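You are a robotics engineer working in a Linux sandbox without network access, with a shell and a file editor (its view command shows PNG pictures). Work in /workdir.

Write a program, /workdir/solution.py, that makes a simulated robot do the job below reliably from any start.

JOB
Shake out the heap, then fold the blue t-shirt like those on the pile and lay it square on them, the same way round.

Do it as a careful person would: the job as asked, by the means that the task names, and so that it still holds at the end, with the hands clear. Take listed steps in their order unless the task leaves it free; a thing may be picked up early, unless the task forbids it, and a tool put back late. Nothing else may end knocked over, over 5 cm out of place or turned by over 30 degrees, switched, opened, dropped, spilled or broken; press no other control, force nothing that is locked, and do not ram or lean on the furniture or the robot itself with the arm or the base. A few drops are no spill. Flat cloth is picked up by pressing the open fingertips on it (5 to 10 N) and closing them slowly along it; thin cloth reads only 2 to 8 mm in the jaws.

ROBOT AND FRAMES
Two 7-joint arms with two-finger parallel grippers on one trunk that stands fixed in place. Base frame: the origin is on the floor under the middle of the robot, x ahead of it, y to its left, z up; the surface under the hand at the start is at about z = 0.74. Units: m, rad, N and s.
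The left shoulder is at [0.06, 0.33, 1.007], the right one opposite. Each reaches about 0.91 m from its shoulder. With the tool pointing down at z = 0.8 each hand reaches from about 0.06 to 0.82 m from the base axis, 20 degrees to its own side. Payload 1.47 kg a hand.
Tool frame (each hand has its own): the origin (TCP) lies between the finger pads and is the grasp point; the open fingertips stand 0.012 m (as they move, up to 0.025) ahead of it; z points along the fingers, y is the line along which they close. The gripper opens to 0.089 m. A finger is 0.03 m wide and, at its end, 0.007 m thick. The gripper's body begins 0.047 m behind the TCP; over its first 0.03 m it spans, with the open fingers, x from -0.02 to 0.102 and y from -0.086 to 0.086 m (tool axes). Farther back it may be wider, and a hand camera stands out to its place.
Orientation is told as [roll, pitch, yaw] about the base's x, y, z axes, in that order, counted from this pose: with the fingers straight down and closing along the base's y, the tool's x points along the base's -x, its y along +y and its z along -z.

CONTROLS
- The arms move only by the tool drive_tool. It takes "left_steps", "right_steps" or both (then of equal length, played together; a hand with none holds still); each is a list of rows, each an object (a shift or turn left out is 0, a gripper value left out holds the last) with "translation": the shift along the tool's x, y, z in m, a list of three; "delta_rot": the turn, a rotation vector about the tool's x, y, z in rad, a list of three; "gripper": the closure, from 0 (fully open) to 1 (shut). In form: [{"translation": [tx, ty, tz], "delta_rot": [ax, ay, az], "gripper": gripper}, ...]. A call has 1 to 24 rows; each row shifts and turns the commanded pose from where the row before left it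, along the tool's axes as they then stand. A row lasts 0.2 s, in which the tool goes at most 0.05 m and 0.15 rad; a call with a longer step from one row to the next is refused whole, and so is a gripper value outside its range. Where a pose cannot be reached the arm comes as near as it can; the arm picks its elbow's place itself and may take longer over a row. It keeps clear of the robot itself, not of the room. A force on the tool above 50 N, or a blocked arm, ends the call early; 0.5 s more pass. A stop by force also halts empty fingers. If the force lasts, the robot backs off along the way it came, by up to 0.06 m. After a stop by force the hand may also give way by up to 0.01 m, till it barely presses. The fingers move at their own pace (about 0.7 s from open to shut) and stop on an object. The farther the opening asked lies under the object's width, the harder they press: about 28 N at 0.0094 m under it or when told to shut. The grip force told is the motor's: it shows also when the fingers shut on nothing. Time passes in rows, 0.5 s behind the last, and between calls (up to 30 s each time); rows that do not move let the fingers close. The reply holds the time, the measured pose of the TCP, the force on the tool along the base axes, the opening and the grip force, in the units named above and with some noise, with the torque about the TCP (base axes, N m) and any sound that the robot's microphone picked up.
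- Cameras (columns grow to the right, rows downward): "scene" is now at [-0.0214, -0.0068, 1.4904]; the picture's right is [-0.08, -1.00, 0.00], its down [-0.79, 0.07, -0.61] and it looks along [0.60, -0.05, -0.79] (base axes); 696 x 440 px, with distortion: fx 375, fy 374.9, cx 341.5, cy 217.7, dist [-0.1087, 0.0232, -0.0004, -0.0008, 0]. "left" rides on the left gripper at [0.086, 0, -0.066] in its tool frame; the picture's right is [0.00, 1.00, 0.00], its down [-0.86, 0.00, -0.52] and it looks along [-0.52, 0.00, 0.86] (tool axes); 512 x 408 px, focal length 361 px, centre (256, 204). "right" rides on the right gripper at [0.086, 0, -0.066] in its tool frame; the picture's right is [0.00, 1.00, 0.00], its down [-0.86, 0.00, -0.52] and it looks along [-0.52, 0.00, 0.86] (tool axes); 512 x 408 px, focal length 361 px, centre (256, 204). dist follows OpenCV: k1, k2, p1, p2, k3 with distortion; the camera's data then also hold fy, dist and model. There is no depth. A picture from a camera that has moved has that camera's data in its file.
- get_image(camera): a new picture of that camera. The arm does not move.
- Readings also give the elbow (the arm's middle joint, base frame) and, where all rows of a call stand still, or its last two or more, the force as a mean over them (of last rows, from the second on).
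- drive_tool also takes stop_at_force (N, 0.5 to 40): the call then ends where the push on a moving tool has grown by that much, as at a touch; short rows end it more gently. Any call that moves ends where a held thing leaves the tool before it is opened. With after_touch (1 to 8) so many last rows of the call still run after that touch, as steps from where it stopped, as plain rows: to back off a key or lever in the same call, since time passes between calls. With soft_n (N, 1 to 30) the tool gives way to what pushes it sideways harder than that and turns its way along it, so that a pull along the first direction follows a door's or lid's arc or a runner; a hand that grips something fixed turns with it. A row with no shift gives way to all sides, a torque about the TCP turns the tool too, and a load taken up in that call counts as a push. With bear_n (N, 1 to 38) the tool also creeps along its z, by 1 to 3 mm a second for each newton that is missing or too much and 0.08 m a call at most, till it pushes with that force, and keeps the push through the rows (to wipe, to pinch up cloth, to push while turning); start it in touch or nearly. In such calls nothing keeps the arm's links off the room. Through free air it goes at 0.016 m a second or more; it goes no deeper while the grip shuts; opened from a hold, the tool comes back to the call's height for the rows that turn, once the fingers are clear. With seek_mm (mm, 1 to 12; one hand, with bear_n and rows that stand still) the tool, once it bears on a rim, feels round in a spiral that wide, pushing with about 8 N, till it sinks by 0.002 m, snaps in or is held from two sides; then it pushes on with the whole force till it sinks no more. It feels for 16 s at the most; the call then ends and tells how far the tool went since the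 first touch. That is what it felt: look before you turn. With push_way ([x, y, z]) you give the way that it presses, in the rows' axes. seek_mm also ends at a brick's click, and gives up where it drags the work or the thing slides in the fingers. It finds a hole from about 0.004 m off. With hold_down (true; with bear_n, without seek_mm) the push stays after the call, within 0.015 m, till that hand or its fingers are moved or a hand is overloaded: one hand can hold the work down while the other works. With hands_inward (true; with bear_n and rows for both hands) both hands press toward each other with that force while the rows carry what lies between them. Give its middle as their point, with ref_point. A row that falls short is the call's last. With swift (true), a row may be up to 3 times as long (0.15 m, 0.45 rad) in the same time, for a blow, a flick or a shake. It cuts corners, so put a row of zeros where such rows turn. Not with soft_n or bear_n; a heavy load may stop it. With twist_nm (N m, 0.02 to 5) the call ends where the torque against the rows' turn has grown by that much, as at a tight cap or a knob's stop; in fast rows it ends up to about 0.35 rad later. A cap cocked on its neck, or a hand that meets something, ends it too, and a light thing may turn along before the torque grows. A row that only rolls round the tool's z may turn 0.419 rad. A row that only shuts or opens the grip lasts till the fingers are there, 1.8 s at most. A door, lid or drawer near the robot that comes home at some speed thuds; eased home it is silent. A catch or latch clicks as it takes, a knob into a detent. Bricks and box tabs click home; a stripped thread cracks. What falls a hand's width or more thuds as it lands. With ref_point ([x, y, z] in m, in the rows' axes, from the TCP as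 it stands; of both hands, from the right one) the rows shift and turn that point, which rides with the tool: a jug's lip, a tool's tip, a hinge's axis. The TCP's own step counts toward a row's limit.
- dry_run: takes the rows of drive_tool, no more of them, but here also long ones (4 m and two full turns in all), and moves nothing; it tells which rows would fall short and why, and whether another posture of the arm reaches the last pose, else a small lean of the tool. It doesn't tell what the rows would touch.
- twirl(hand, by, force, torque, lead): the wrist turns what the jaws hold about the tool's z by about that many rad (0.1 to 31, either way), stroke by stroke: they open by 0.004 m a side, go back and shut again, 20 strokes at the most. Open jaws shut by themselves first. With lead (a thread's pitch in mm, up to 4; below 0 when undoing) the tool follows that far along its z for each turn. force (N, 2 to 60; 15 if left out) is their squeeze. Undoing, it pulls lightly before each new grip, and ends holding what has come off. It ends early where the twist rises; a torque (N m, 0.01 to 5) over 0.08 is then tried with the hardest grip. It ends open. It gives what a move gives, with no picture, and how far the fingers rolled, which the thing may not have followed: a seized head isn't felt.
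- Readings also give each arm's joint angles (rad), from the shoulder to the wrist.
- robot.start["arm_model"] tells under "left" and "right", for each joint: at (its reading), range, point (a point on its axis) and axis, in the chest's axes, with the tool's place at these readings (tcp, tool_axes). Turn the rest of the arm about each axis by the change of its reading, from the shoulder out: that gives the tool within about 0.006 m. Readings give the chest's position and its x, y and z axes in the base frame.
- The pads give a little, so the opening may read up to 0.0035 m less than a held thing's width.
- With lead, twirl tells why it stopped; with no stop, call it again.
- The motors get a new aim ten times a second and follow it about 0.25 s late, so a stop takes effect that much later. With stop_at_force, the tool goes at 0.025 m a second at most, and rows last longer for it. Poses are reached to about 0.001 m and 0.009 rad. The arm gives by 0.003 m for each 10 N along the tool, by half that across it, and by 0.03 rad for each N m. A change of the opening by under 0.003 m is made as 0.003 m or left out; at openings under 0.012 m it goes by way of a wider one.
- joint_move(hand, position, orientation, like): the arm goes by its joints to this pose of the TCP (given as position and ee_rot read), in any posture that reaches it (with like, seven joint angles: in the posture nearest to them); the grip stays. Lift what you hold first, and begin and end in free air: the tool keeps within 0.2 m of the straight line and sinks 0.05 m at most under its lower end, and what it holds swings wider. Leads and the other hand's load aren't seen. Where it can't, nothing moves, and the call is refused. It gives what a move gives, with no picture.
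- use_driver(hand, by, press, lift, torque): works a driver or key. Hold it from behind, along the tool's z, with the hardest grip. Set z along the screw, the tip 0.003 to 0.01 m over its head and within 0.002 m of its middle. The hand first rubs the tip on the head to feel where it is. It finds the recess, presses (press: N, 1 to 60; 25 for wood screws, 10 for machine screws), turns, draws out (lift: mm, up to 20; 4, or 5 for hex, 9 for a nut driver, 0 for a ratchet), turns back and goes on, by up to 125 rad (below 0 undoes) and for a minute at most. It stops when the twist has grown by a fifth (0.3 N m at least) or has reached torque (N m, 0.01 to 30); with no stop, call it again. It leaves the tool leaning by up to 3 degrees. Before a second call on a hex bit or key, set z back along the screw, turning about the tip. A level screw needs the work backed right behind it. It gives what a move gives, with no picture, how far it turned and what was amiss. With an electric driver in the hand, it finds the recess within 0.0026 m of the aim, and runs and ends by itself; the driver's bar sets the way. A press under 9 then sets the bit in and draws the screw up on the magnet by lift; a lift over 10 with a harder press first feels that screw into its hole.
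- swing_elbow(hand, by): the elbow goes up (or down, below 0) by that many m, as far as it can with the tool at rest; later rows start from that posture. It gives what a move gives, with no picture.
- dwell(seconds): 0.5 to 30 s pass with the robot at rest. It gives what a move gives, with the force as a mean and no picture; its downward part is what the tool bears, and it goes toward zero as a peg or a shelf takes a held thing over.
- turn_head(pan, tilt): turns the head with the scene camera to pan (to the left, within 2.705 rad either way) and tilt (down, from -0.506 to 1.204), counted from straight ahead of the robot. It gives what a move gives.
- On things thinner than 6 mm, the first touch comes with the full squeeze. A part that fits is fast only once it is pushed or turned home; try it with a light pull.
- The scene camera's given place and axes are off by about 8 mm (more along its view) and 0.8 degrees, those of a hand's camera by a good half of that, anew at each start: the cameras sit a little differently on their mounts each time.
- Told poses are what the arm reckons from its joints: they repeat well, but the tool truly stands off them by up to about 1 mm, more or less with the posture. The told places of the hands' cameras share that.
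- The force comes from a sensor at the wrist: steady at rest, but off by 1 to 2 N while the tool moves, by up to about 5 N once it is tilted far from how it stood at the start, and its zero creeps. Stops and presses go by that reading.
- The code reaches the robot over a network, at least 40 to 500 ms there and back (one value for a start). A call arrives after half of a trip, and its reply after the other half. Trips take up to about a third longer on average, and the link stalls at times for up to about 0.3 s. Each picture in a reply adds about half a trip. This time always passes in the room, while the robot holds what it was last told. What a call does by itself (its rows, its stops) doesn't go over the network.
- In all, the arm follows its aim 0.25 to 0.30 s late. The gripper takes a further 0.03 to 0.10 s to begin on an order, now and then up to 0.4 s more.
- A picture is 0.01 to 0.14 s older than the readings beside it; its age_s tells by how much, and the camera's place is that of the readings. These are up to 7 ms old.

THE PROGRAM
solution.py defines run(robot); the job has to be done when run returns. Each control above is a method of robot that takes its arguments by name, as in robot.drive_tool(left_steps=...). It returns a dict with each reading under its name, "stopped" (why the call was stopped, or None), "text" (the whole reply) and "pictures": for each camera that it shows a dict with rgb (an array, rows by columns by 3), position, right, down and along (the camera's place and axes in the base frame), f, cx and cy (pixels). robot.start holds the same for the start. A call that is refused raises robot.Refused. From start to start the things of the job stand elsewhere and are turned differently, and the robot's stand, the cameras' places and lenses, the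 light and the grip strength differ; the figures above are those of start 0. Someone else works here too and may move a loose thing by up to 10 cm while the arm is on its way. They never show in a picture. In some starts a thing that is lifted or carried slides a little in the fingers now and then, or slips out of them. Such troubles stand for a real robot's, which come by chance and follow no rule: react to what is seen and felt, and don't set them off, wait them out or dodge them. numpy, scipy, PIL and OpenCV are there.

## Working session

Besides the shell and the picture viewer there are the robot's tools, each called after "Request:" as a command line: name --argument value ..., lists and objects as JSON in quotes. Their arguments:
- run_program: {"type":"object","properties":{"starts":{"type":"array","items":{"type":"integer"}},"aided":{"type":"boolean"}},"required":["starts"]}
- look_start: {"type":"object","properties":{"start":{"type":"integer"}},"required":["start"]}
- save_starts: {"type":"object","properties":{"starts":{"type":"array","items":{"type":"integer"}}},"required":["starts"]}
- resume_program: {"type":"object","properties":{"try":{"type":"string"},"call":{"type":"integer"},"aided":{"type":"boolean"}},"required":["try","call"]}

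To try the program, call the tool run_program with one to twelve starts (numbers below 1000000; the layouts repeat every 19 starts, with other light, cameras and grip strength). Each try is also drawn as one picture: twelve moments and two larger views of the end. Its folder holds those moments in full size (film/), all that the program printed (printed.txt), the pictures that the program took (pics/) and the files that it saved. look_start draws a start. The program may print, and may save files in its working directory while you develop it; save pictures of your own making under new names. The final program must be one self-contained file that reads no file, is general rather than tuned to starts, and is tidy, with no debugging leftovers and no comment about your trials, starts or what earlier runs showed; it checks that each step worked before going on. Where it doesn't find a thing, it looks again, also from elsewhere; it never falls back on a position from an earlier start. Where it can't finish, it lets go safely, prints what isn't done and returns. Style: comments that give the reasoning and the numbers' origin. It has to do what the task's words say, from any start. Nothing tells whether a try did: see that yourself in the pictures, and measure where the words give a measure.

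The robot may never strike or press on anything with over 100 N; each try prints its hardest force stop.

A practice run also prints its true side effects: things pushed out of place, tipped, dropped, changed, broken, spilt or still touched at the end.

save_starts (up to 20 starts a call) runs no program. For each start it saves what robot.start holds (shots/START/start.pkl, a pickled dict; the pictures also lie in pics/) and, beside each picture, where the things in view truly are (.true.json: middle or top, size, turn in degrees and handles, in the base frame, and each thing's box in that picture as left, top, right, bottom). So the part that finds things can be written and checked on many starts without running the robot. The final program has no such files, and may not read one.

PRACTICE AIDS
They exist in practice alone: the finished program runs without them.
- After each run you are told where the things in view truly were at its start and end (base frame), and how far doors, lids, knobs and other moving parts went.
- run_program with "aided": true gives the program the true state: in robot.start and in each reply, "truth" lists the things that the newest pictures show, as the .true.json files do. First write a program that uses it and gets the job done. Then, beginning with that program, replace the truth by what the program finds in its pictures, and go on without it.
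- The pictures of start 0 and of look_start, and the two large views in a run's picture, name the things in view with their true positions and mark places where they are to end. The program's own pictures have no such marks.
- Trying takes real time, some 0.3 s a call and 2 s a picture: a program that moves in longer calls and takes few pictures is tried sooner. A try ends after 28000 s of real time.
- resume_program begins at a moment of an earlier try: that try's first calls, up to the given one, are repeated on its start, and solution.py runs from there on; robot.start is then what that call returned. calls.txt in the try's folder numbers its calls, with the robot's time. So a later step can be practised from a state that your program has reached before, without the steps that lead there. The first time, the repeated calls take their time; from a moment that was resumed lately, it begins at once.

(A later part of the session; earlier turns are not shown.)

```bash
cd /workdir; ls runs | tail -5; ls runs/030* | head -30; cat fin.py; cat tr.py; cat lg.sh; cat st.py; cat lib.py; diff src/p4_job.py src_029/p4_job.py
```

```text
030_start50
030_start52
030_start53
030_start54
030_start55
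runs/030_start38:
calls.txt
film
film.png
final0.pkl
log.txt
look00.pkl
look01.pkl
look02.pkl
look03.pkl
look04.pkl
pics
printed.txt
solution.py
steps.png

runs/030_start39:
calls.txt
film
film.png
final0.pkl
log.txt
look00.pkl
look01.pkl
look02.pkl
look03.pkl
look04.pkl
pics
printed.txt
solution.py
import sys,glob
from lib import *
# fin.py run [starts] [file]: hand-camera top views in the pile's frame, with the pile's true outline
run=sys.argv[1]; ds=sorted(glob.glob(f'runs/{run}_start*'),key=lambda d:int(d.split('start')[-1]))
if len(sys.argv)>2 and sys.argv[2]!='-': ds=[d for d in ds if d.split('start')[-1] in sys.argv[2].split(',')]
name=sys.argv[3] if len(sys.argv)>3 else 'final0.pkl'
T=[];res=0.001;half=0.19;n=int(2*half/res)
for dd in ds:
    try: d=pickle.load(open(dd+'/'+name,'rb'))
    except Exception: continue
    P=Place(*d['pile']); A,L=np.meshgrid(half-res*np.arange(n),half-res*np.arange(n),indexing='ij')
    XY=P.point+A[...,None]*heading(P.angle)+L[...,None]*heading(P.angle+QUARTER)
    for cam in (Camera(d['hand']),):
        im=cam.sample(np.dstack([XY,np.full_like(A,0.805)])); im=np.clip(im*1.3,0,255).astype(np.uint8)
        a,b=int((half-0.122)/res),int((half-0.1075)/res); cv2.rectangle(im,(b,a),(n-b,n-a),(255,255,0),1)
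        for t in d['truth'] or []:
            if t['name']=='blue t-shirt':
                for q,col in zip(t['own_corners']+[t['neck']],[(255,128,0),(255,128,0),(0,255,0),(0,255,0),(255,0,255)]):
                    a_,l_=P.local(np.array(q[:2])); cv2.circle(im,(int((half-l_)/res),int((half-a_)/res)),3,col,-1)
        cv2.putText(im,dd[5:].replace('start',''),(3,14),0,0.5,(255,255,255),1); T.append(im)
k=min(4,len(T)); T+=[T[0]*0]*(-len(T)%k)
Image.fromarray(np.vstack([np.hstack(T[i:i+k]) for i in range(0,len(T),k)])).save('pics/s.png')
import sys
exec(open('/workdir/lib.py').read())
for dd in sorted(glob.glob(f'/workdir/runs/{sys.argv[1]}_start*'),key=lambda d:int(d.split('start')[-1])):
    try: d=pickle.load(open(dd+'/'+(sys.argv[2] if len(sys.argv)>2 else 'final0.pkl'),'rb'))
    except Exception: continue
    T=d['truth']; p=[t for t in T if t['name'].startswith('folded') and t['centre'][2]>0.77]; t=[t for t in T if t['name']=='blue t-shirt']
    if not t or t[0]['centre'][2]<0.78: continue
    t=t[0]; P=Place(np.array(p[0]['centre'][:2]),np.radians(p[0]['yaw']+90)) if p else Place(*d['pile'])
    f=lambda q: np.round(1000*np.array(P.local(np.array(q)[...,:2])).T).astype(int).tolist()
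    c=sorted(f(t['corners']),key=lambda q:(q[0]>0,q[1]>0))
    print(dd.split('start')[-1],'NR,NL,FR,FL',c,'neck',f(t['neck']),'hem',f(t['own_corners'][:2]),'top',t['top_z'],t['lies_open'],'est',f(d['pile'][0]),round(np.degrees(d['pile'][1]-P.angle),1) if p else '?')
#!/bin/bash
# lg.sh run [pattern]: short digest of the logs
for d in $(ls -d /workdir/runs/$1_start* | sort -t t -k3 -n); do echo "== ${d##*start}: $(grep -E "${2:-SETBACK|STEP|VERDICT|^table|  slope|halved\? .* len 0.[12]|PUSH |VARIANT|!! .*(short|blocked)}" $d/log.txt | cut -c1-130 | sed 's/^ *//; s/Place.*//' | tr '\n' '|')"; done
import sys,glob,re
from PIL import Image,ImageDraw
# st.py run scale [starts] [first:last] : the looks of each start, one row each
run,sc=sys.argv[1],float(sys.argv[2])
ds=sorted(glob.glob(f'/workdir/runs/{run}_start*'),key=lambda d:int(d.split('start')[-1]))
if len(sys.argv)>3 and sys.argv[3]!='-': ds=[d for d in ds if d.split('start')[-1] in sys.argv[3].split(',')]
ims=[]
for d in ds:
    try: i=Image.open(d+'/steps.png')
    except Exception: continue
    if len(sys.argv)>4:
        n=i.width//430; a,b=[int(v) if v else None for v in sys.argv[4].split(':')]; r=range(n)[a:b]; i=i.crop((430*r.start,0,430*r.stop,360))
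    if i.width==0: continue
    i=i.resize((int(i.width*sc),int(i.height*sc)),Image.LANCZOS); ImageDraw.Draw(i).text((3,i.height-14),d.split('_')[-1],fill=(0,255,255)); ims.append(i)
w=max(i.width for i in ims); c=max(1,1900//w); h=ims[0].height
W=Image.new('RGB',(w*min(c,len(ims)),h*((len(ims)+c-1)//c)))
for k,i in enumerate(ims): W.paste(i,((k%c)*w,(k//c)*h))
W.save('/workdir/pics/s.png'); print(W.size)
import pickle,glob,numpy as np,cv2,time
from PIL import Image
def log(*a): pass
exec(''.join(open('/workdir/src/'+f).read() for f in ('p1_arms.py','p2_eyes.py','p3_find.py')))
def get(f):
    d=pickle.load(open(f,'rb')); cam=Camera(d['pic'],d['err']); v=View(cam,d['table']+0.005); pile=Place(*d['pile'])
    free=~v.covered_by(pile,d['table'],0.05,0.015)&(GRID[...,0]>d['near']-0.03); P=pieces(v.cloth&free,0.005)
    t=[t for t in d['truth'] or [] if t['name']=='blue t-shirt']
    return d,v,Outline(P[0]) if P else None,t[0] if t else None
5,6d4
< PRESS = 7.0          # N on the open fingertips, within the 5 to 10 N that flat cloth wants
< GIVE = 0.0003        # m by which the arm yields for each newton
8,14c6,9
< CREASE = 0.048       # halved this far under the text, the hem ends just short of the collar
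< GAZES = ((0.0, 0.97), (-0.45, 0.9), (0.45, 0.9), (0.0, 0.75))      # pan and tilt; the first shows all in reach
< # The held fold's way over the pile: (right of its left edge, over its top). Going down at 45
< # degrees lays cloth without pulling at it, so the lower fold's place does not depend on the sleeve.
< SWEEP = ((0.0, 0.38), (0.06, 0.355), (0.135, 0.285), (0.195, 0.225), (0.265, 0.15))
< RETURN = ((0.2, 0.185), (0.13, 0.15), (0.03, 0.025))
< ROUNDS = 30          # a clean pass takes five looks; this leaves room to begin again several times
---
> CREASE = 0.06        # the middle of the shirt's length lies this far under the line of text
> # The held fold's way over the pile: (right of its left edge, over its top).
> SWEEP = ((0, 0.38), (0.06, 0.36), (0.14, 0.285), (0.2, 0.225), (0.27, 0.15))
> RETURN = ((0.2, 0.185), (0.12, 0.15), (0.005, 0.025))
20,23c15,17
<         self.gaze = None
<         self.error = np.zeros(6)     # of the head camera's mount
<         self.table = 0.74            # about right by the data sheet, and felt for below
<         self.near = None             # x of the table's front edge
---
>         self.error = np.zeros(6)
>         self.table = 0.74
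>         self.near = None
25d18
<         self.pushed = 0.0            # how far the pile has been slid to its left, to be undone
29,32c22
<     def camera(self, gaze=GAZES[0]):
<         if gaze != self.gaze:
<             self.arms.call("turn_head", pan=gaze[0], tilt=gaze[1])
<             self.gaze = gaze
---
>     def camera(self):
35a26
>         self.arms.call("turn_head", pan=0.0, tilt=0.97)
39,41d29
<         view = View(self.camera(), self.table)
<         self.near = view.near_edge()
<         self.feel_table(view)
46,85c34,45
<         for height in (0.16, 0.2):
<             for spots in (((0.42, 0.36), (0.40, -0.12)), ((0.78, 0.30), (0.76, -0.10)), ((0.55, 0.15), (0.50, -0.50))):
<                 station = {}
<                 for hand, spot in zip(HANDS, np.array(spots)):
<                     turn = azimuth(hand, spot) - 0.9 * SIDE[hand]     # side-on, so the arm hides nothing
<                     station[hand] = Pose(np.array([*spot, self.table + height]), turn, 0.9 * heading(turn), 1.0)
<                 self.arms.move(station)
<                 camera = self.camera()
<                 for hand in HANDS:
<                     pose = self.arms.measured(hand)
<                     sightings.append((camera.picture, pose.tip, camera.find_fingertips(pose)))
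<             self.error, misses = mount_error(sightings)
<             log('err', np.round(self.error, 4).tolist(), 'miss', np.round(misses, 2).tolist())  #dev
<             if misses.max() < 2:      # px; else a second round outvotes the bad sighting
<                 return
< 
<     def feel_table(self, view):
<         """Touch the barest spot before the left hand with its shut fingertips."""
<         room = ndimage.distance_transform_edt(~view.cloth & (view.colour[..., 1] > 0.65))
<         room *= (GRID[..., 0] > self.near + 0.1) & (np.linalg.norm(GRID - SHOULDER["left"][:2], axis=-1) < 0.6)
<         pose = self.over("left", GRID[np.unravel_index(room.argmax(), room.shape)], 0.03).opened(0)
<         self.arms.move({"left": pose.shifted(z=0.12)}, {"left": pose})
<         if not self.arms.move({"left": pose.shifted(z=-0.06)}, stop_at_force=4):
<             raise Setback("the table is not where it should be")
<         self.table = self.arms.pose["left"].tip[2] + 0.0005      # the pads yield by that much
<         log('table', round(self.table, 4), np.round(pose.tip, 2))  #dev
<         self.arms.move({"left": pose.shifted(z=0.12)})
<         self.arms.park(["left"])
< 
<     @property
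<     def clear(self):
<         """Left of this y the table stays free of the board, even once that is slid into reach."""
<         return max(self.pile.at(ahead, 0.12 + self.lacking_reach())[1] for ahead in (-0.14, 0.15))
< 
<     def lane(self, span=0.0):
<         """The y along which the shirt is laid: ahead of the robot, its sleeves and the hands off the pile."""
<         return max(0.03, self.clear + 0.04 + np.clip(span, 0.38, 0.48) / 2)
< 
<     def seen_pile(self, camera):
<         return View(camera, self.table + PILE_HEIGHT).pile(self.near, self.pile)
---
>         for spots in (((0.42, 0.36), (0.40, -0.12)), ((0.78, 0.30), (0.76, -0.10)), ((0.55, 0.15), (0.50, -0.50))):
>             station = {}
>             for hand, spot in zip(HANDS, np.array(spots)):
>                 turn = azimuth(hand, spot) - 0.9 * SIDE[hand]     # side-on, so the arm hides nothing
>                 station[hand] = Pose(np.array([*spot, self.table + 0.16]), turn, 0.9 * heading(turn), 1.0)
>             self.arms.move(station)
>             camera = self.camera()
>             for hand in HANDS:
>                 pose = self.arms.measured(hand)
>                 sightings.append((camera.picture, pose.tip, camera.find_fingertips(pose)))
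>         self.error, misses = mount_error(sightings)
>         log('err', np.round(self.error, 4).tolist(), 'miss', np.round(misses, 2).tolist())  #dev
88,105c48,60
<         """The table's top view and the shirt's outline, which is None if the shirt covers the pile."""
<         for gaze in GAZES:
<             camera = self.camera(gaze)
<             seen = self.seen_pile(camera)
<             pile = seen or self.pile
<             if not pile:
<                 continue
<             view = View(camera, self.table + 0.005)
<             free = ~view.covered_by(pile, self.table, PILE_HEIGHT + 0.03, 0.015) & (GRID[..., 0] > self.near - 0.03)
<             parts = pieces(view.cloth & free, 0.012)      # even the tight heap covers 0.03 m2
<             if parts:
<                 self.pile = pile
<                 snap(self, view, Outline(parts[0]))  #dev
<                 return view, Outline(parts[0])
<             # A print on top of the pile stands higher than the pile's own and so shows elsewhere.
<             if self.pile and not (seen and np.linalg.norm(seen.point - self.pile.point) < 0.008):
<                 return view, None
<         raise Setback("the shirt is nowhere to be seen" if self.pile else "the shirt or its pile is nowhere to be seen")
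---
>         """The table's top view and the shirt's outline in it; also follows the pile."""
>         camera = self.camera()
>         self.pile = View(camera, self.table + PILE_HEIGHT).pile() or self.pile
>         # Left of `clear` the table stays free of the board, even once that is pushed into reach.
>         edge = 0.12 + self.lacking_reach()
>         self.clear = max(self.pile.at(ahead, edge)[1] for ahead in (-0.14, 0.15))
>         self.lane = max(0.03, self.clear + 0.23)
>         view = View(camera, self.table + 0.005)
>         self.near = self.near or view.near_edge()
>         free = ~view.covered_by(self.pile, self.table, PILE_HEIGHT, 0.015) & (GRID[..., 0] > self.near - 0.03)
>         shirt = Outline(pieces(view.cloth & free)[0])
>         snap(self, view, shirt)  #dev
>         return view, shirt
115,117d69
<     def holds(self, hand):
<         return EMPTY < self.arms.width(hand) < PINCH / 2
< 
120c72
<             if not self.holds(hand):
---
>             if self.arms.width(hand) < EMPTY:
123,129c75,76
<     def pinch(self, poses, thickness=0.0):
<         """Press the open fingertips on the cloth, shut them along it and lift; False if out of reach.
< 
<         On cloth that may be heaped up to some thickness, the hand feels its way down.
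<         """
<         if None in poses.values():
<             return False
---
>     def pinch(self, poses, thick=False):
>         """Press the open fingertips on the cloth, shut them along it and lift a little."""
131,134c78
<         height = max(pose.tip[2] for pose in poses.values()) - self.table
<         above = {hand: self.over(hand, pose.tip, height + 0.14, pose.turn).opened(PINCH) for hand, pose in poses.items()}
<         self.arms.move(above, {hand: pose.shifted(z=0.025 + thickness) for hand, pose in poses.items()})
<         unloaded = {hand: self.arms.push(hand) for hand in poses}
---
>         above = {hand: self.over(hand, pose.tip, 0.14, pose.turn).opened(PINCH) for hand, pose in poses.items()}
136,141c80,85
<         self.arms.move(pressed, **({"stop_at_force": PRESS} if thickness else {}))
<         for _ in range(3):
<             excess = {hand: self.arms.push(hand) - unloaded[hand] - PRESS for hand in poses}
<             if max(map(abs, excess.values())) < 2.5:
<                 break
<             self.arms.move({hand: self.arms.pose[hand].shifted(z=GIVE * excess[hand]) for hand in poses})
---
>         near = {hand: pose.shifted(z=0.025) for hand, pose in poses.items()}
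>         if thick:
>             self.arms.move(above, near)
>             self.arms.move(pressed, stop_at_force=8)
>         else:
>             self.arms.move(above, near, pressed, pressed)
144c88
<         self.arms.move(self.raised(poses, height + thickness + 0.07))
---
>         self.arms.move(self.raised(poses, 0.07))
146d89
<         return True
152,153c95
<         return np.linalg.norm(left - right) > 0.22 and self.pinch(
<             {hand: touching(hand, point, self.table, turn, QUARTER) for hand, point in zip(HANDS, (left, right))})
---
>         self.pinch({hand: touching(hand, point, self.table, turn, QUARTER) for hand, point in zip(HANDS, (left, right))})
160,176d101
<     def put_down(self):
<         """Lay whatever is still held on the free table, in a loose heap, and park both hands."""
<         holding = [hand for hand in HANDS if self.holds(hand)][-1:]
<         for hand in HANDS:
<             if hand not in holding:
<                 with suppress(Setback):       # if this way out is barred, parking takes another
<                     self.arms.move({hand: self.arms.pose[hand].opened(PINCH)})
<                     self.arms.move({hand: self.arms.pose[hand].drawn_back(0.08).shifted(z=0.03)})
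<                 self.arms.park([hand])
<         for hand in holding:
< truncated lines 288-350 >
..., y = max(0.5, self.near + 0.2), self.lane() - 0.13
<         # The longest way across the shirt, sleeve to far hem corner, is 0.55 m.
<         self.arms.move(self.raised(["left"], 0.3), {"left": self.over("left", (x, y), 0.66, 0.0)})
<         self.shake(["left"])
<         self.arms.move({"left": self.over("left", (x, y), 0.58, 0.0)}, {"left": self.over("left", (x, y + 0.62), 0.07, 0.0)})
<         self.check_hold(["left"])
<         _, strip = self.look()
<         end = strip and strip.farthest(heading(-QUARTER))
<         if not strip or np.linalg.norm(end - self.arms.pose["left"].tip[:2]) < 0.22 or not self.pinch(
<                 {"right": touching("right", end, self.table, 0.0, QUARTER)}, 0.02):
<             raise Setback("the shirt's other end cannot be taken")
<         self.lay(self.hang_taut(), 0.36, outward=False)      # inward, so that the hem lies flat and far
<         return True
< 
<     def open_by_corners(self, view, shirt):
<         """Shake a partly open shirt out by its two widest corners."""
<         if shirt.area < 0.45 * AREA or not self.pinch_ends(shirt.wide_corners()):
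<             return False
<         self.lay(self.hang_taut(), 0.36, outward=False)
<         return True
---
>     def middle_line(self, view, shirt):
>         """If the shirt lies open and face up: the Place of the crease that halves it. Else None."""
>         for line in shirt.own(view.prints()):
>             ahead, left, right = shirt.sides(line, -0.13, -0.02)
>             log('  line', np.round(line.point, 3), round(np.degrees(line.angle), 1), 'W', np.round(left - right, 3))  #dev
>             if len(ahead) < 11 or np.median(left - right) < 0.315 or shirt.area < 0.72 * AREA:
>                 continue
>             slope, offset = np.polyfit(ahead + CREASE, (left + right) / 2, 1)
>             log('  slope', round(np.degrees(slope), 1), 'offset', round(offset, 3))  #dev
>             # Where the cloth lies sheared, text and sides disagree; the crease goes between them.
>             if abs(slope) < 0.14 and abs(offset) < 0.02 and abs(np.cos(line.angle)) > 0.5:
>                 return Place(line.at(-CREASE, offset), line.angle + slope / 2)
>         return None
272,273c191,192
<     def spread_by_hem(self, view, shirt):
<         """Shake the shirt out by the corners of its hem and lay it flat, face up."""
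---
>     def shake_out(self, view, shirt):
>         """One step toward a shirt that lies open and face up."""
276,281c195,204
<         # The crease of a halved shirt looks like a hem, but that shirt covers less of the table.
<         if fit < 0.85 or shirt.area < 0.6 * AREA or not self.pinch_ends(corners):
<             return False
<         span = self.hang_taut()
<         self.lay(span, 0.45, self.faces_robot(view, span))
<         return True
---
>         if fit > 0.85:
>             self.pinch_ends(corners)
>             span = self.hang_taut()
>             self.lay(span, 0.45, self.faces_robot(view, span))
>             return
>         if shirt.area > 0.45 * AREA:
>             self.pinch_ends(shirt.wide_corners())
>         else:
>             self.draw_out(shirt)
>         self.lay(self.hang_taut(), 0.36, outward=False)
285c208
<     def carrying(self, place, offsets, height, turn):
---
>     def carrying(self, place, offsets, z, turn):
287c210
<         return {hand: self.over(hand, place.at(*offset), height, turn) for hand, offset in offsets.items()}
---
>         return {hand: reaching(hand, place.at(*offset), z, turn) for hand, offset in offsets.items()}
289,293c212,213
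<     def fold_in_half(self, view, shirt):
<         """Lift the flat shirt by its middle, so that it hangs doubled, and lay it with the collar to the right."""
<         crease = shirt.middle_line(view, CREASE)
<         if not crease or abs(np.cos(crease.angle)) < 0.5:      # sideways, it is laid again first
<             return False
---
>     def fold_in_half(self, crease):
>         """Lift the shirt by its middle, so that it hangs doubled, and lay it with the collar to the right."""
297,299c217,218
<         if not self.pinch({hand: touching(hand, crease.at(*offset), self.table, angle + QUARTER)
<                            for hand, offset in offsets.items()}):
<             return False
---
>         self.pinch({hand: touching(hand, crease.at(*offset), self.table, angle + QUARTER)
>                     for hand, offset in offsets.items()})
303c222
<             return self.carrying(Place(point, angle), offsets, height, angle + QUARTER)
---
>             return self.carrying(Place(point, angle), offsets, self.table + height, angle + QUARTER)
317c236,251
<         return True
---
> 
>     def halved(self, view, shirt):
>         """If the shirt lies folded in half: the Place of the middle of its crease, and its length."""
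>         for line in shirt.own(view.prints()):
>             ahead, left = line.local(shirt.points)
>             across = np.arange(-0.12, 0.121, 0.01)
>             bands = [abs(left - spot) < CELL for spot in across]
>             if not all(band.any() for band in bands):
>                 continue
>             edge = np.array([ahead[band].min() for band in bands])
>             slope, offset = np.polyfit(across, edge, 1)
>             length = ahead[abs(left) < 0.07].max() - offset
>             log('  halved? slope', round(np.degrees(slope), 1), 'crease', round(offset, 3), 'len', round(length, 3), 'rough', round(np.std(edge - slope * across), 4), 'ang', round(np.degrees(line.angle), 1))  #dev
>             if abs(slope) < 0.1 and -0.08 < offset < -0.035 and 0.22 < length < 0.27:
>                 return Place(line.at(offset, 0.003), line.angle - slope / 2), length
>         return None
321,322c255,256
<         place = Place(pile.at(0, FOLDED_WIDTH / 2 - right), pile.angle)
<         poses = self.carrying(place, offsets, PILE_HEIGHT + height, pile.angle)
---
>         place = Place(pile.at(0, FOLDED_WIDTH / 2 - 0.012 - right), pile.angle)
>         poses = self.carrying(place, offsets, self.table + PILE_HEIGHT + height, pile.angle)
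325c259,260
<         return {"left": left._replace(lean=max(np.linalg.norm(left.lean), 0.7) * heading(azimuth("left", left.tip))),
---
>         slant = max(np.linalg.norm(left.lean), 0.7) * heading(azimuth("left", left.tip))
>         return {"left": left._replace(lean=slant),
329c264
<         """How far to its left the pile must be for the left hand to reach over it."""
---
>         """How far to the left the pile must be for the left hand to reach over it."""
331,332c266,267
<             tip = self.pile.at(-0.11, shift + FOLDED_WIDTH / 2 - SWEEP[-1][0])
<             if stretch("left", self.over("left", tip, PILE_HEIGHT + SWEEP[-1][1])) < FULL_STRETCH:
---
>             pile = Place(self.pile.at(0, shift), self.pile.angle)
>             if stretch("left", self.over_pile(pile, {"left": (-0.108, 0), "right": (0.085, 0)}, *SWEEP[-1])["left"]) < FULL_STRETCH:
337c272
<         """Push the board sideways (to its left above 0) with the right hand's open fingers."""
---
>         """Push the board sideways (to the left above 0) with the right hand's open fingers."""
341d275
<         pile = self.pile
345c279
<             spot = pile.at(0.004, 0.003 - side * (0.115 + 0.013 + gap))
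---
>             spot = self.pile.at(0.004, 0.003 - side * (0.115 + 0.013 + gap))
348c282
<         self.arms.move(fingers(0.03, 0.2), fingers(0.03, 0.09))
---
>         self.arms.move(fingers(0.03, 0.2), fingers(0.03, 0.07))
352d285
<         self.pile, self.pushed = Place(pile.at(0, shift), pile.angle), self.pushed + shift
356c289
<     def fold_onto_pile(self, view, shirt):
---
>     def fold_onto_pile(self, crease, length):
362,373c295,297
<         crease, length = shirt.halved(view)
<         if not crease or not -2.0 < crease.angle < 0.3:      # the wrists turn no farther
<             return False
<         if (shift := self.lacking_reach()) > 0:
<             log('PUSH', shift)  #dev
<             self.slide_pile(shift + 0.015)
<             return True
<         held = {"left": 0.013, "right": length - 0.043}      # at the crease, and at the shoulder with the hem
<         fold = FOLDED_WIDTH / 2 - 0.006                      # the fold's loop adds that much
<         if not self.pinch({hand: touching(hand, crease.at(ahead, fold), self.table + 0.003, crease.angle)
<                            for hand, ahead in held.items()}):
<             return False
---
>         held = {"left": 0.013, "right": length - 0.04}      # at the crease and at the shoulder
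>         self.pinch({hand: touching(hand, crease.at(ahead, FOLDED_WIDTH / 2), self.table + 0.003, crease.angle)
>                     for hand, ahead in held.items()})
374a299
>         line = crease.at(length / 2, FOLDED_WIDTH / 2)
377,378c302,303
<         self.arms.move(*(self.carrying(Place(point, angle), offsets, height, angle) for point, angle, height in (
<             (crease.at(length / 2, 0.7 * fold), crease.angle, 0.15), (middle, crease.angle, 0.33),
---
>         self.arms.move(*(self.carrying(Place(point, angle), offsets, self.table + height, angle) for point, angle, height in (
>             (0.7 * line + 0.3 * middle, crease.angle, 0.15), (middle, crease.angle, 0.33),
381,384c306,309
<         self.pile = self.seen_pile(self.camera()) or self.pile      # someone may have moved it meanwhile
<         log('  pile', np.round(self.pile.point, 3), round(self.pile.angle, 3)); log_truth(self.arms)  #dev
<         if self.lacking_reach() > 0.015:
<             raise Setback("the pile has been moved out of reach")
---
>         self.camera(); log_truth(self.arms)  #dev
>         if variant(self) % 2:  #dev
>             log('VARIANT shake'); rest = dict(self.arms.pose); dip = {h: p.shifted(z=-0.05) for h, p in rest.items()}  #dev
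>             self.arms.move(*[dip, rest] * 3, step=0.14, swift=True); self.camera(); log_truth(self.arms)  #dev
389,408d313
<         return True
< 
<     # --- checking
< 
<     def inspect(self):
<         """Look straight down on the pile with the right hand's camera; gives what is amiss, or None."""
<         # That camera looks 0.54 rad back from the fingers' way, and then stands 0.045 m ahead of them.
<         tip = np.array([*self.pile.at(-0.045), self.table + 0.36])
<         self.arms.move({"right": Pose(tip, self.pile.angle, 0.54 * heading(self.pile.angle))})
<         camera = Camera(self.arms.call("get_image", camera="right")["pictures"]["right"])
<         final(self, camera)  #dev
<         self.arms.park(["right"])
<         return flaw(camera, self.pile, self.table + PILE_HEIGHT, self.near)
< 
<     def take_off(self):
<         """Lift a badly laid shirt off the pile by its chest, to begin again."""
<         spot = self.pile.at(-0.03)
<         if not self.pinch({"right": touching("right", spot, self.table + PILE_HEIGHT, self.pile.angle, QUARTER)}, 0.04):
<             raise Setback("the shirt on the pile is out of reach")
<         self.put_down()
411,415c316,317
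<         """Look, take the most advanced step that the shirt's state allows, and so on; gives what is left undone."""
<         steps = (self.fold_onto_pile, self.fold_in_half, self.spread_by_hem, self.open_by_corners, self.draw_out, self.fetch)
<         taken = []      # since the shirt was last a heap; a step that has not helped thrice is passed over
<         for rounds_left in range(ROUNDS, 0, -1):
<             undone = "the shirt is not folded on the pile"
---
>         moved = 0
>         for _ in range(7):
418,434c320,331
<                 if not shirt:
<                     if self.pushed:
<                         self.slide_pile(-self.pushed)
<                     undone = self.inspect()
<                     log('VERDICT', undone)  #dev
<                     if not undone or rounds_left < 10 or NO_REDO:  #dev
<                         break  #dev
<                     if not undone or rounds_left < 10:      # too few rounds are left to do it better
<                         break
<                     taken.clear()
<                     self.take_off()
<                     continue
<                 for step in steps:
<                     taken.append(step)
<                     if taken.count(step) <= 3 and step(view, shirt):
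<                         break
<                     taken.pop()
---
>                 if packet := self.halved(view, shirt):
>                     if (shift := self.lacking_reach()) > 0:
>                         log('PUSH', shift, self.pile)  #dev
>                         self.slide_pile(shift + 0.015)
>                         moved += shift + 0.015
>                         view, shirt = self.look()
>                         log('PUSHED', self.pile)  #dev
>                         packet = self.halved(view, shirt)
>                     self.fold_onto_pile(*packet)
>                     break
>                 if crease := self.middle_line(view, shirt):
>                     self.fold_in_half(crease)
436,439c333
<                     return "the shirt lies out of reach"
<                 log('STEP', step.__name__)  #dev
<                 if step in (self.draw_out, self.fetch):
<                     taken.clear()
---
>                     self.shake_out(view, shirt)
442,445c336,353
<                 undone += f" ({setback})"
<                 with suppress(Setback):
<                     self.put_down()
<         return undone
---
>                 self.put_down()
>         final(self)  #dev
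>         if moved:
>             self.slide_pile(-moved)
>             self.pile = Place(self.pile.at(0, -moved), self.pile.angle)
>             final(self)  #dev
> 
>     def put_down(self):
>         """After a setback: lay what is still held on the free table, open both hands and park."""
>         holding = [hand for hand in HANDS if EMPTY < self.arms.width(hand) < 0.02]
>         self.arms.move(self.raised(HANDS, max(0.2, *(self.arms.pose[hand].tip[2] - self.table for hand in HANDS))))
>         if len(holding) == 2:
>             return self.lay(min(self.span(), 0.5), 0.36, outward=False)
>         self.arms.park([hand for hand in HANDS if hand not in holding])
>         for hand in holding:
>             self.arms.move({hand: self.over(hand, (self.near + 0.12, self.lane), 0.55, 0.0)},
>                            {hand: self.over(hand, (self.near + 0.4, self.lane), 0.04, 0.0)})
>             self.release([hand])
450,462c358,359
<     try:
<         job.prepare()
<         undone = job.work()
<     except Setback as setback:
<         undone = f"the shirt is not folded ({setback})"
<     if undone:
<         with suppress(Setback):
<             job.put_down()
<             if job.pushed:
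<                 job.slide_pile(-job.pushed)
<         print("Not done:", undone + ("; the pile is not back in its place" if job.pushed else ""))
<     else:
<         print("Done: the shirt lies folded on the pile.")
---
>     job.prepare()
>     job.work()
```

```bash
cd /workdir; python3 fin.py 030 - ; python3 tr.py 030 final0.pkl
```

```text
38 NR,NL,FR,FL [[-99, -99], [-120, 94], [96, -99], [87, 97]] neck [111, -14] hem [[73, 51], [78, -13]] top 0.852 0.26 est [-3, -4] -0.0
39 NR,NL,FR,FL [[-123, -94], [-128, 79], [90, -115], [98, 95]] neck [109, -14] hem [[93, 42], [70, -4]] top 0.844 0.27 est [0, -2] 0.3
40 NR,NL,FR,FL [[-126, -126], [-124, 89], [97, -101], [103, 94]] neck [113, -8] hem [[78, 32], [59, -26]] top 0.836 0.3 est [-3, -2] -1.3
42 NR,NL,FR,FL [[-100, -124], [-132, 84], [100, -105], [96, 92]] neck [113, 0] hem [[93, 30], [81, -14]] top 0.84 0.28 est [0, -1] -0.4
44 NR,NL,FR,FL [[-89, -108], [-117, 89], [104, -107], [103, 95]] neck [117, -3] hem [[103, 40], [86, -13]] top 0.847 0.27 est [-1, 2] -1.4
45 NR,NL,FR,FL [[-100, -124], [-133, 75], [97, -111], [98, 106]] neck [116, -8] hem [[85, 32], [65, -18]] top 0.84 0.29 est [-4, -3] -1.9
49 NR,NL,FR,FL [[-122, -82], [-126, 84], [101, -109], [101, 106]] neck [117, -7] hem [[96, 39], [85, -27]] top 0.848 0.28 est [-2, -1] -1.4
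50 NR,NL,FR,FL [[-106, -114], [-123, 82], [108, -110], [107, 89]] neck [121, -9] hem [[86, 40], [71, -16]] top 0.836 0.29 est [2, -4] 0.0
52 NR,NL,FR,FL [[-91, -97], [-108, 98], [100, -102], [107, 96]] neck [115, -9] hem [[103, 50], [84, -2]] top 0.845 0.27 est [-1, -2] -0.4
53 NR,NL,FR,FL [[-86, -91], [-115, 89], [96, -110], [103, 92]] neck [113, -9] hem [[103, 38], [93, -13]] top 0.853 0.26 est [1, 0] -1.3
54 NR,NL,FR,FL [[-99, -114], [-123, 81], [99, -109], [110, 91]] neck [118, 3] hem [[104, 27], [86, -13]] top 0.847 0.27 est [1, 0] -0.4
55 NR,NL,FR,FL [[-119, -128], [-125, 82], [97, -107], [100, 90]] neck [115, -3] hem [[98, 42], [58, -28]] top 0.834 0.3 est [0, -3] -0.6
```

View /workdir/pics/s.png

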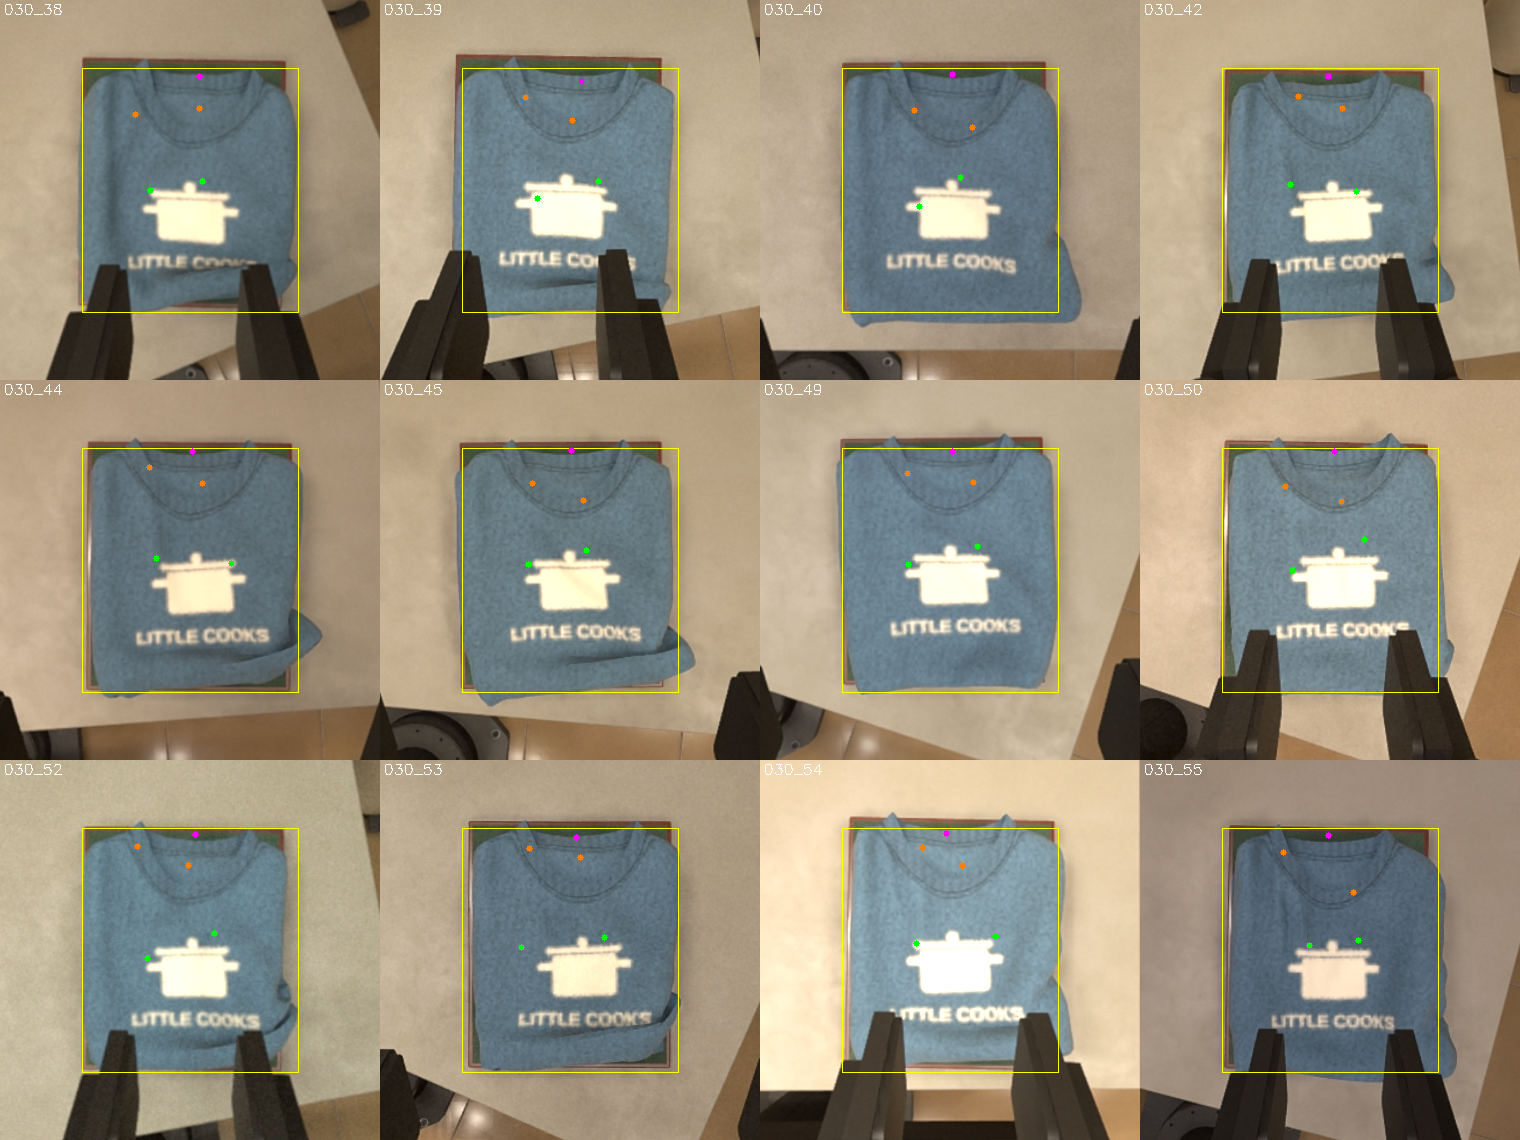

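```bash
cd /workdir; ls runs/030_start44/pics | tail -12; cat runs/030_start44/calls.txt | tail -32 | cut -c1-150; tail -30 runs/030_start44/log.txt | cut -c1-260
```

```text
076_scene.json
076_scene.png
091_scene.json
091_scene.png
098_scene.json
098_scene.png
107_scene.json
107_scene.png
115_scene.json
115_scene.png
123_right.json
123_right.png
68 184.2 s joint_move
69 186.3 s joint_move
70 186.6 s get_image
71 191.3 s drive_tool
72 196.3 s drive_tool
73 200.0 s drive_tool
74 202.0 s drive_tool
75 204.1 s joint_move
76 204.4 s get_image
77 211.6 s drive_tool
78 212.8 s drive_tool
79 213.8 s drive_tool
80 214.8 s drive_tool
81 216.6 s drive_tool
82 218.6 s drive_tool
83 222.2 s drive_tool
84 222.4 s get_image
85 229.2 s drive_tool
86 233.2 s drive_tool
87 235.2 s drive_tool
88 237.2 s drive_tool
89 240.4 s joint_move
90 242.5 s joint_move
91 242.8 s get_image
92 248.7 s drive_tool
93 252.9 s drive_tool
94 256.7 s drive_tool
95 258.7 s drive_tool
96 261.5 s joint_move
97 263.9 s drive_tool
98 264.2 s get_image
99 266.2 s joint_move
STEP fold_onto_pile
LOOK 5
  TRUTH [[0.691, -0.099, 0.742], [0.366, -0.088, 0.742], [0.326, 0.012, 0.741], [0.734, 0.03, 0.742]] neck [0.525, -0.116, 0.742] top 0.774 open 0.5
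  halved? slope -0.4 crease -0.052 len 0.248 rough 0.0013 ang -90.1
   t=211.6/1767 | l [0.625, 0.111, 0.767] tn -1.57 ln 0.01 e 2 F [0.4, -0.2, 0.2] w 40.1 | r [0.624, -0.081, 0.769] tn -1.57 ln 0.01 e 2 F [-0.8, 0.0, 0.5] w 40.1
   t=212.8/1779 | l [0.627, 0.11, 0.744] tn -1.57 ln 0.01 e 4 F [-0.3, 0.0, 6.8] w 40.1 | r [0.624, -0.081, 0.743] tn -1.57 ln 0.01 e 2 F [-0.3, -0.1, 4.8] w 40.1
   t=213.8/1793 | l [0.626, 0.11, 0.744] tn -1.57 ln 0.01 e 4 F [0.1, -0.1, 6.5] w 40.1 | r [0.625, -0.081, 0.743] tn -1.57 ln 0.01 e 3 F [-1.3, 0.0, 4.9] w 40.1
   t=214.8/1807 | l [0.626, 0.11, 0.744] tn -1.57 ln 0.01 e 4 F [0.2, -0.1, 6.5] w 40.1 | r [0.625, -0.081, 0.743] tn -1.57 ln 0.01 e 4 F [-1.9, -0.4, 6.4] w 40.1
   t=216.6/1841 | l [0.626, 0.109, 0.744] tn -1.57 ln 0.01 e 3 F [1.6, -1.0, 5.4] w 4.7 | r [0.626, -0.081, 0.745] tn -1.57 ln 0.01 e 4 F [-0.3, -0.1, 4.8] w 7.2
   t=218.6/1873 | l [0.625, 0.109, 0.81] tn -1.57 ln 0.00 e 3 F [0.3, -0.2, -0.2] w 4.7 | r [0.624, -0.081, 0.814] tn -1.57 ln 0.01 e 2 F [-0.7, 0.3, 0.2] w 6.8
   t=222.2/1920 | l [0.417, -0.058, 1.166] tn -0.83 ln 0.03 e 5 F [0.7, -0.5, -0.2] w 4.7 | r [0.548, -0.199, 1.171] tn -0.83 ln 0.00 e 2 F [-0.7, 0.5, 0.2] w 6.8
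  pile [ 0.454 -0.382] -0.078
  TRUTH [[0.567, -0.203, 1.114], [0.585, -0.179, 0.907], [0.501, -0.167, 0.818], [0.513, -0.126, 1.029]] neck [0.568, -0.229, 1.09] top 1.188 open 0.09
   t=229.2/2003 | l [0.331, -0.532, 0.934] tn -0.08 ln 1.24 e 6 F [2.8, -0.7, 0.2] w 4.4 | r [0.524, -0.545, 0.94] tn -0.08 ln 0.30 e 1 F [-1.3, 0.5, 0.3] w 6.5
   t=233.2/2065 | l [0.349, -0.297, 0.811] tn -0.08 ln 0.70 e 4 F [1.8, -0.6, 0.6] w 4.0 | r [0.542, -0.312, 0.816] tn -0.08 ln 0.05 e 1 F [-1.0, 0.2, 0.3] w 6.5
   t=235.2/2093 | l [0.349, -0.297, 0.81] tn -0.08 ln 0.70 e 5 F [1.1, -0.4, 0.5] w 30.0 | r [0.542, -0.311, 0.816] tn -0.08 ln 0.05 e 1 F [-0.6, 0.3, 0.4] w 29.6
   t=237.2/2106 | l [0.308, -0.21, 0.974] tn -0.09 ln 0.70 e 6 F [1.2, -0.7, 0.5] w 30.0 | r [0.541, -0.32, 1.016] tn -0.08 ln 0.05 e 2 F [-0.7, 0.5, 0.4] w 29.6
   park left 240.4 [-0.524, -0.014, -0.031, 1.662, -0.002, 1.494, 0.003]
   park right 242.5 [-0.428, -0.014, -0.126, 1.662, -0.002, 1.494, 0.005]
STEP fold_onto_pile
   t=248.7/2119 | r [0.471, -0.224, 0.817] tn 1.49 ln 0.15 e 2 F [-0.5, 0.1, 0.5] w 88.7
   t=252.9/2123 | r [0.47, -0.224, 0.731] tn 1.49 ln 0.15 e 2 F [-0.6, -0.1, 0.9] w 88.7
   t=256.7/2142 | r [0.453, -0.439, 0.731] tn 1.49 ln 0.15 e 3 F [-0.1, 0.8, 0.2] w 88.7
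   t=258.7/2146 | r [0.455, -0.398, 0.927] tn 1.49 ln 0.15 e 2 F [-0.8, -0.1, 0.3] w 88.7
   park right 261.5 [-0.534, -0.01, -0.024, 1.655, 0.002, 1.499, 0.003]
   t=263.9/2153 | r [0.395, -0.563, 1.1] tn -0.07 ln 0.54 e 1 F [-0.4, 0.2, 1.0] w 88.7
FINAL
  TRUTH [[0.545, -0.534, 0.792], [0.525, -0.586, 0.792], [0.453, -0.534, 0.791], [0.443, -0.608, 0.808]] neck [0.557, -0.578, 0.792] top 0.847 open 0.27
   park right 266.2 [-0.532, -0.014, -0.026, 1.66, 0.0, 1.492, 0.0]
VERDICT None
```

```bash
cd /workdir; python3 - <<'E'
import glob
from PIL import Image,ImageDraw
ims=[]
for s in (38,39,40,44,45,49,50,53,55):
    d=f'runs/030_start{s}'
    # the scene picture taken while hanging: the one after the last look with the shirt
    calls=[l.split() for l in open(d+'/calls.txt')]
    pics=sorted(glob.glob(d+'/pics/*_scene.png'))
    f=pics[-2]
    i=Image.open(f).crop((280,60,696,400)); ImageDraw.Draw(i).text((3,3),f'{s} {f[-14:]}',fill=(255,255,0)); ims.append(i.resize((624,510)))
W=Image.new('RGB',(624*3,510*3))
for k,i in enumerate(ims): W.paste(i,((k%3)*624,(k//3)*510))
W.save('pics/s.png')
E
```

```text
(no output)
```

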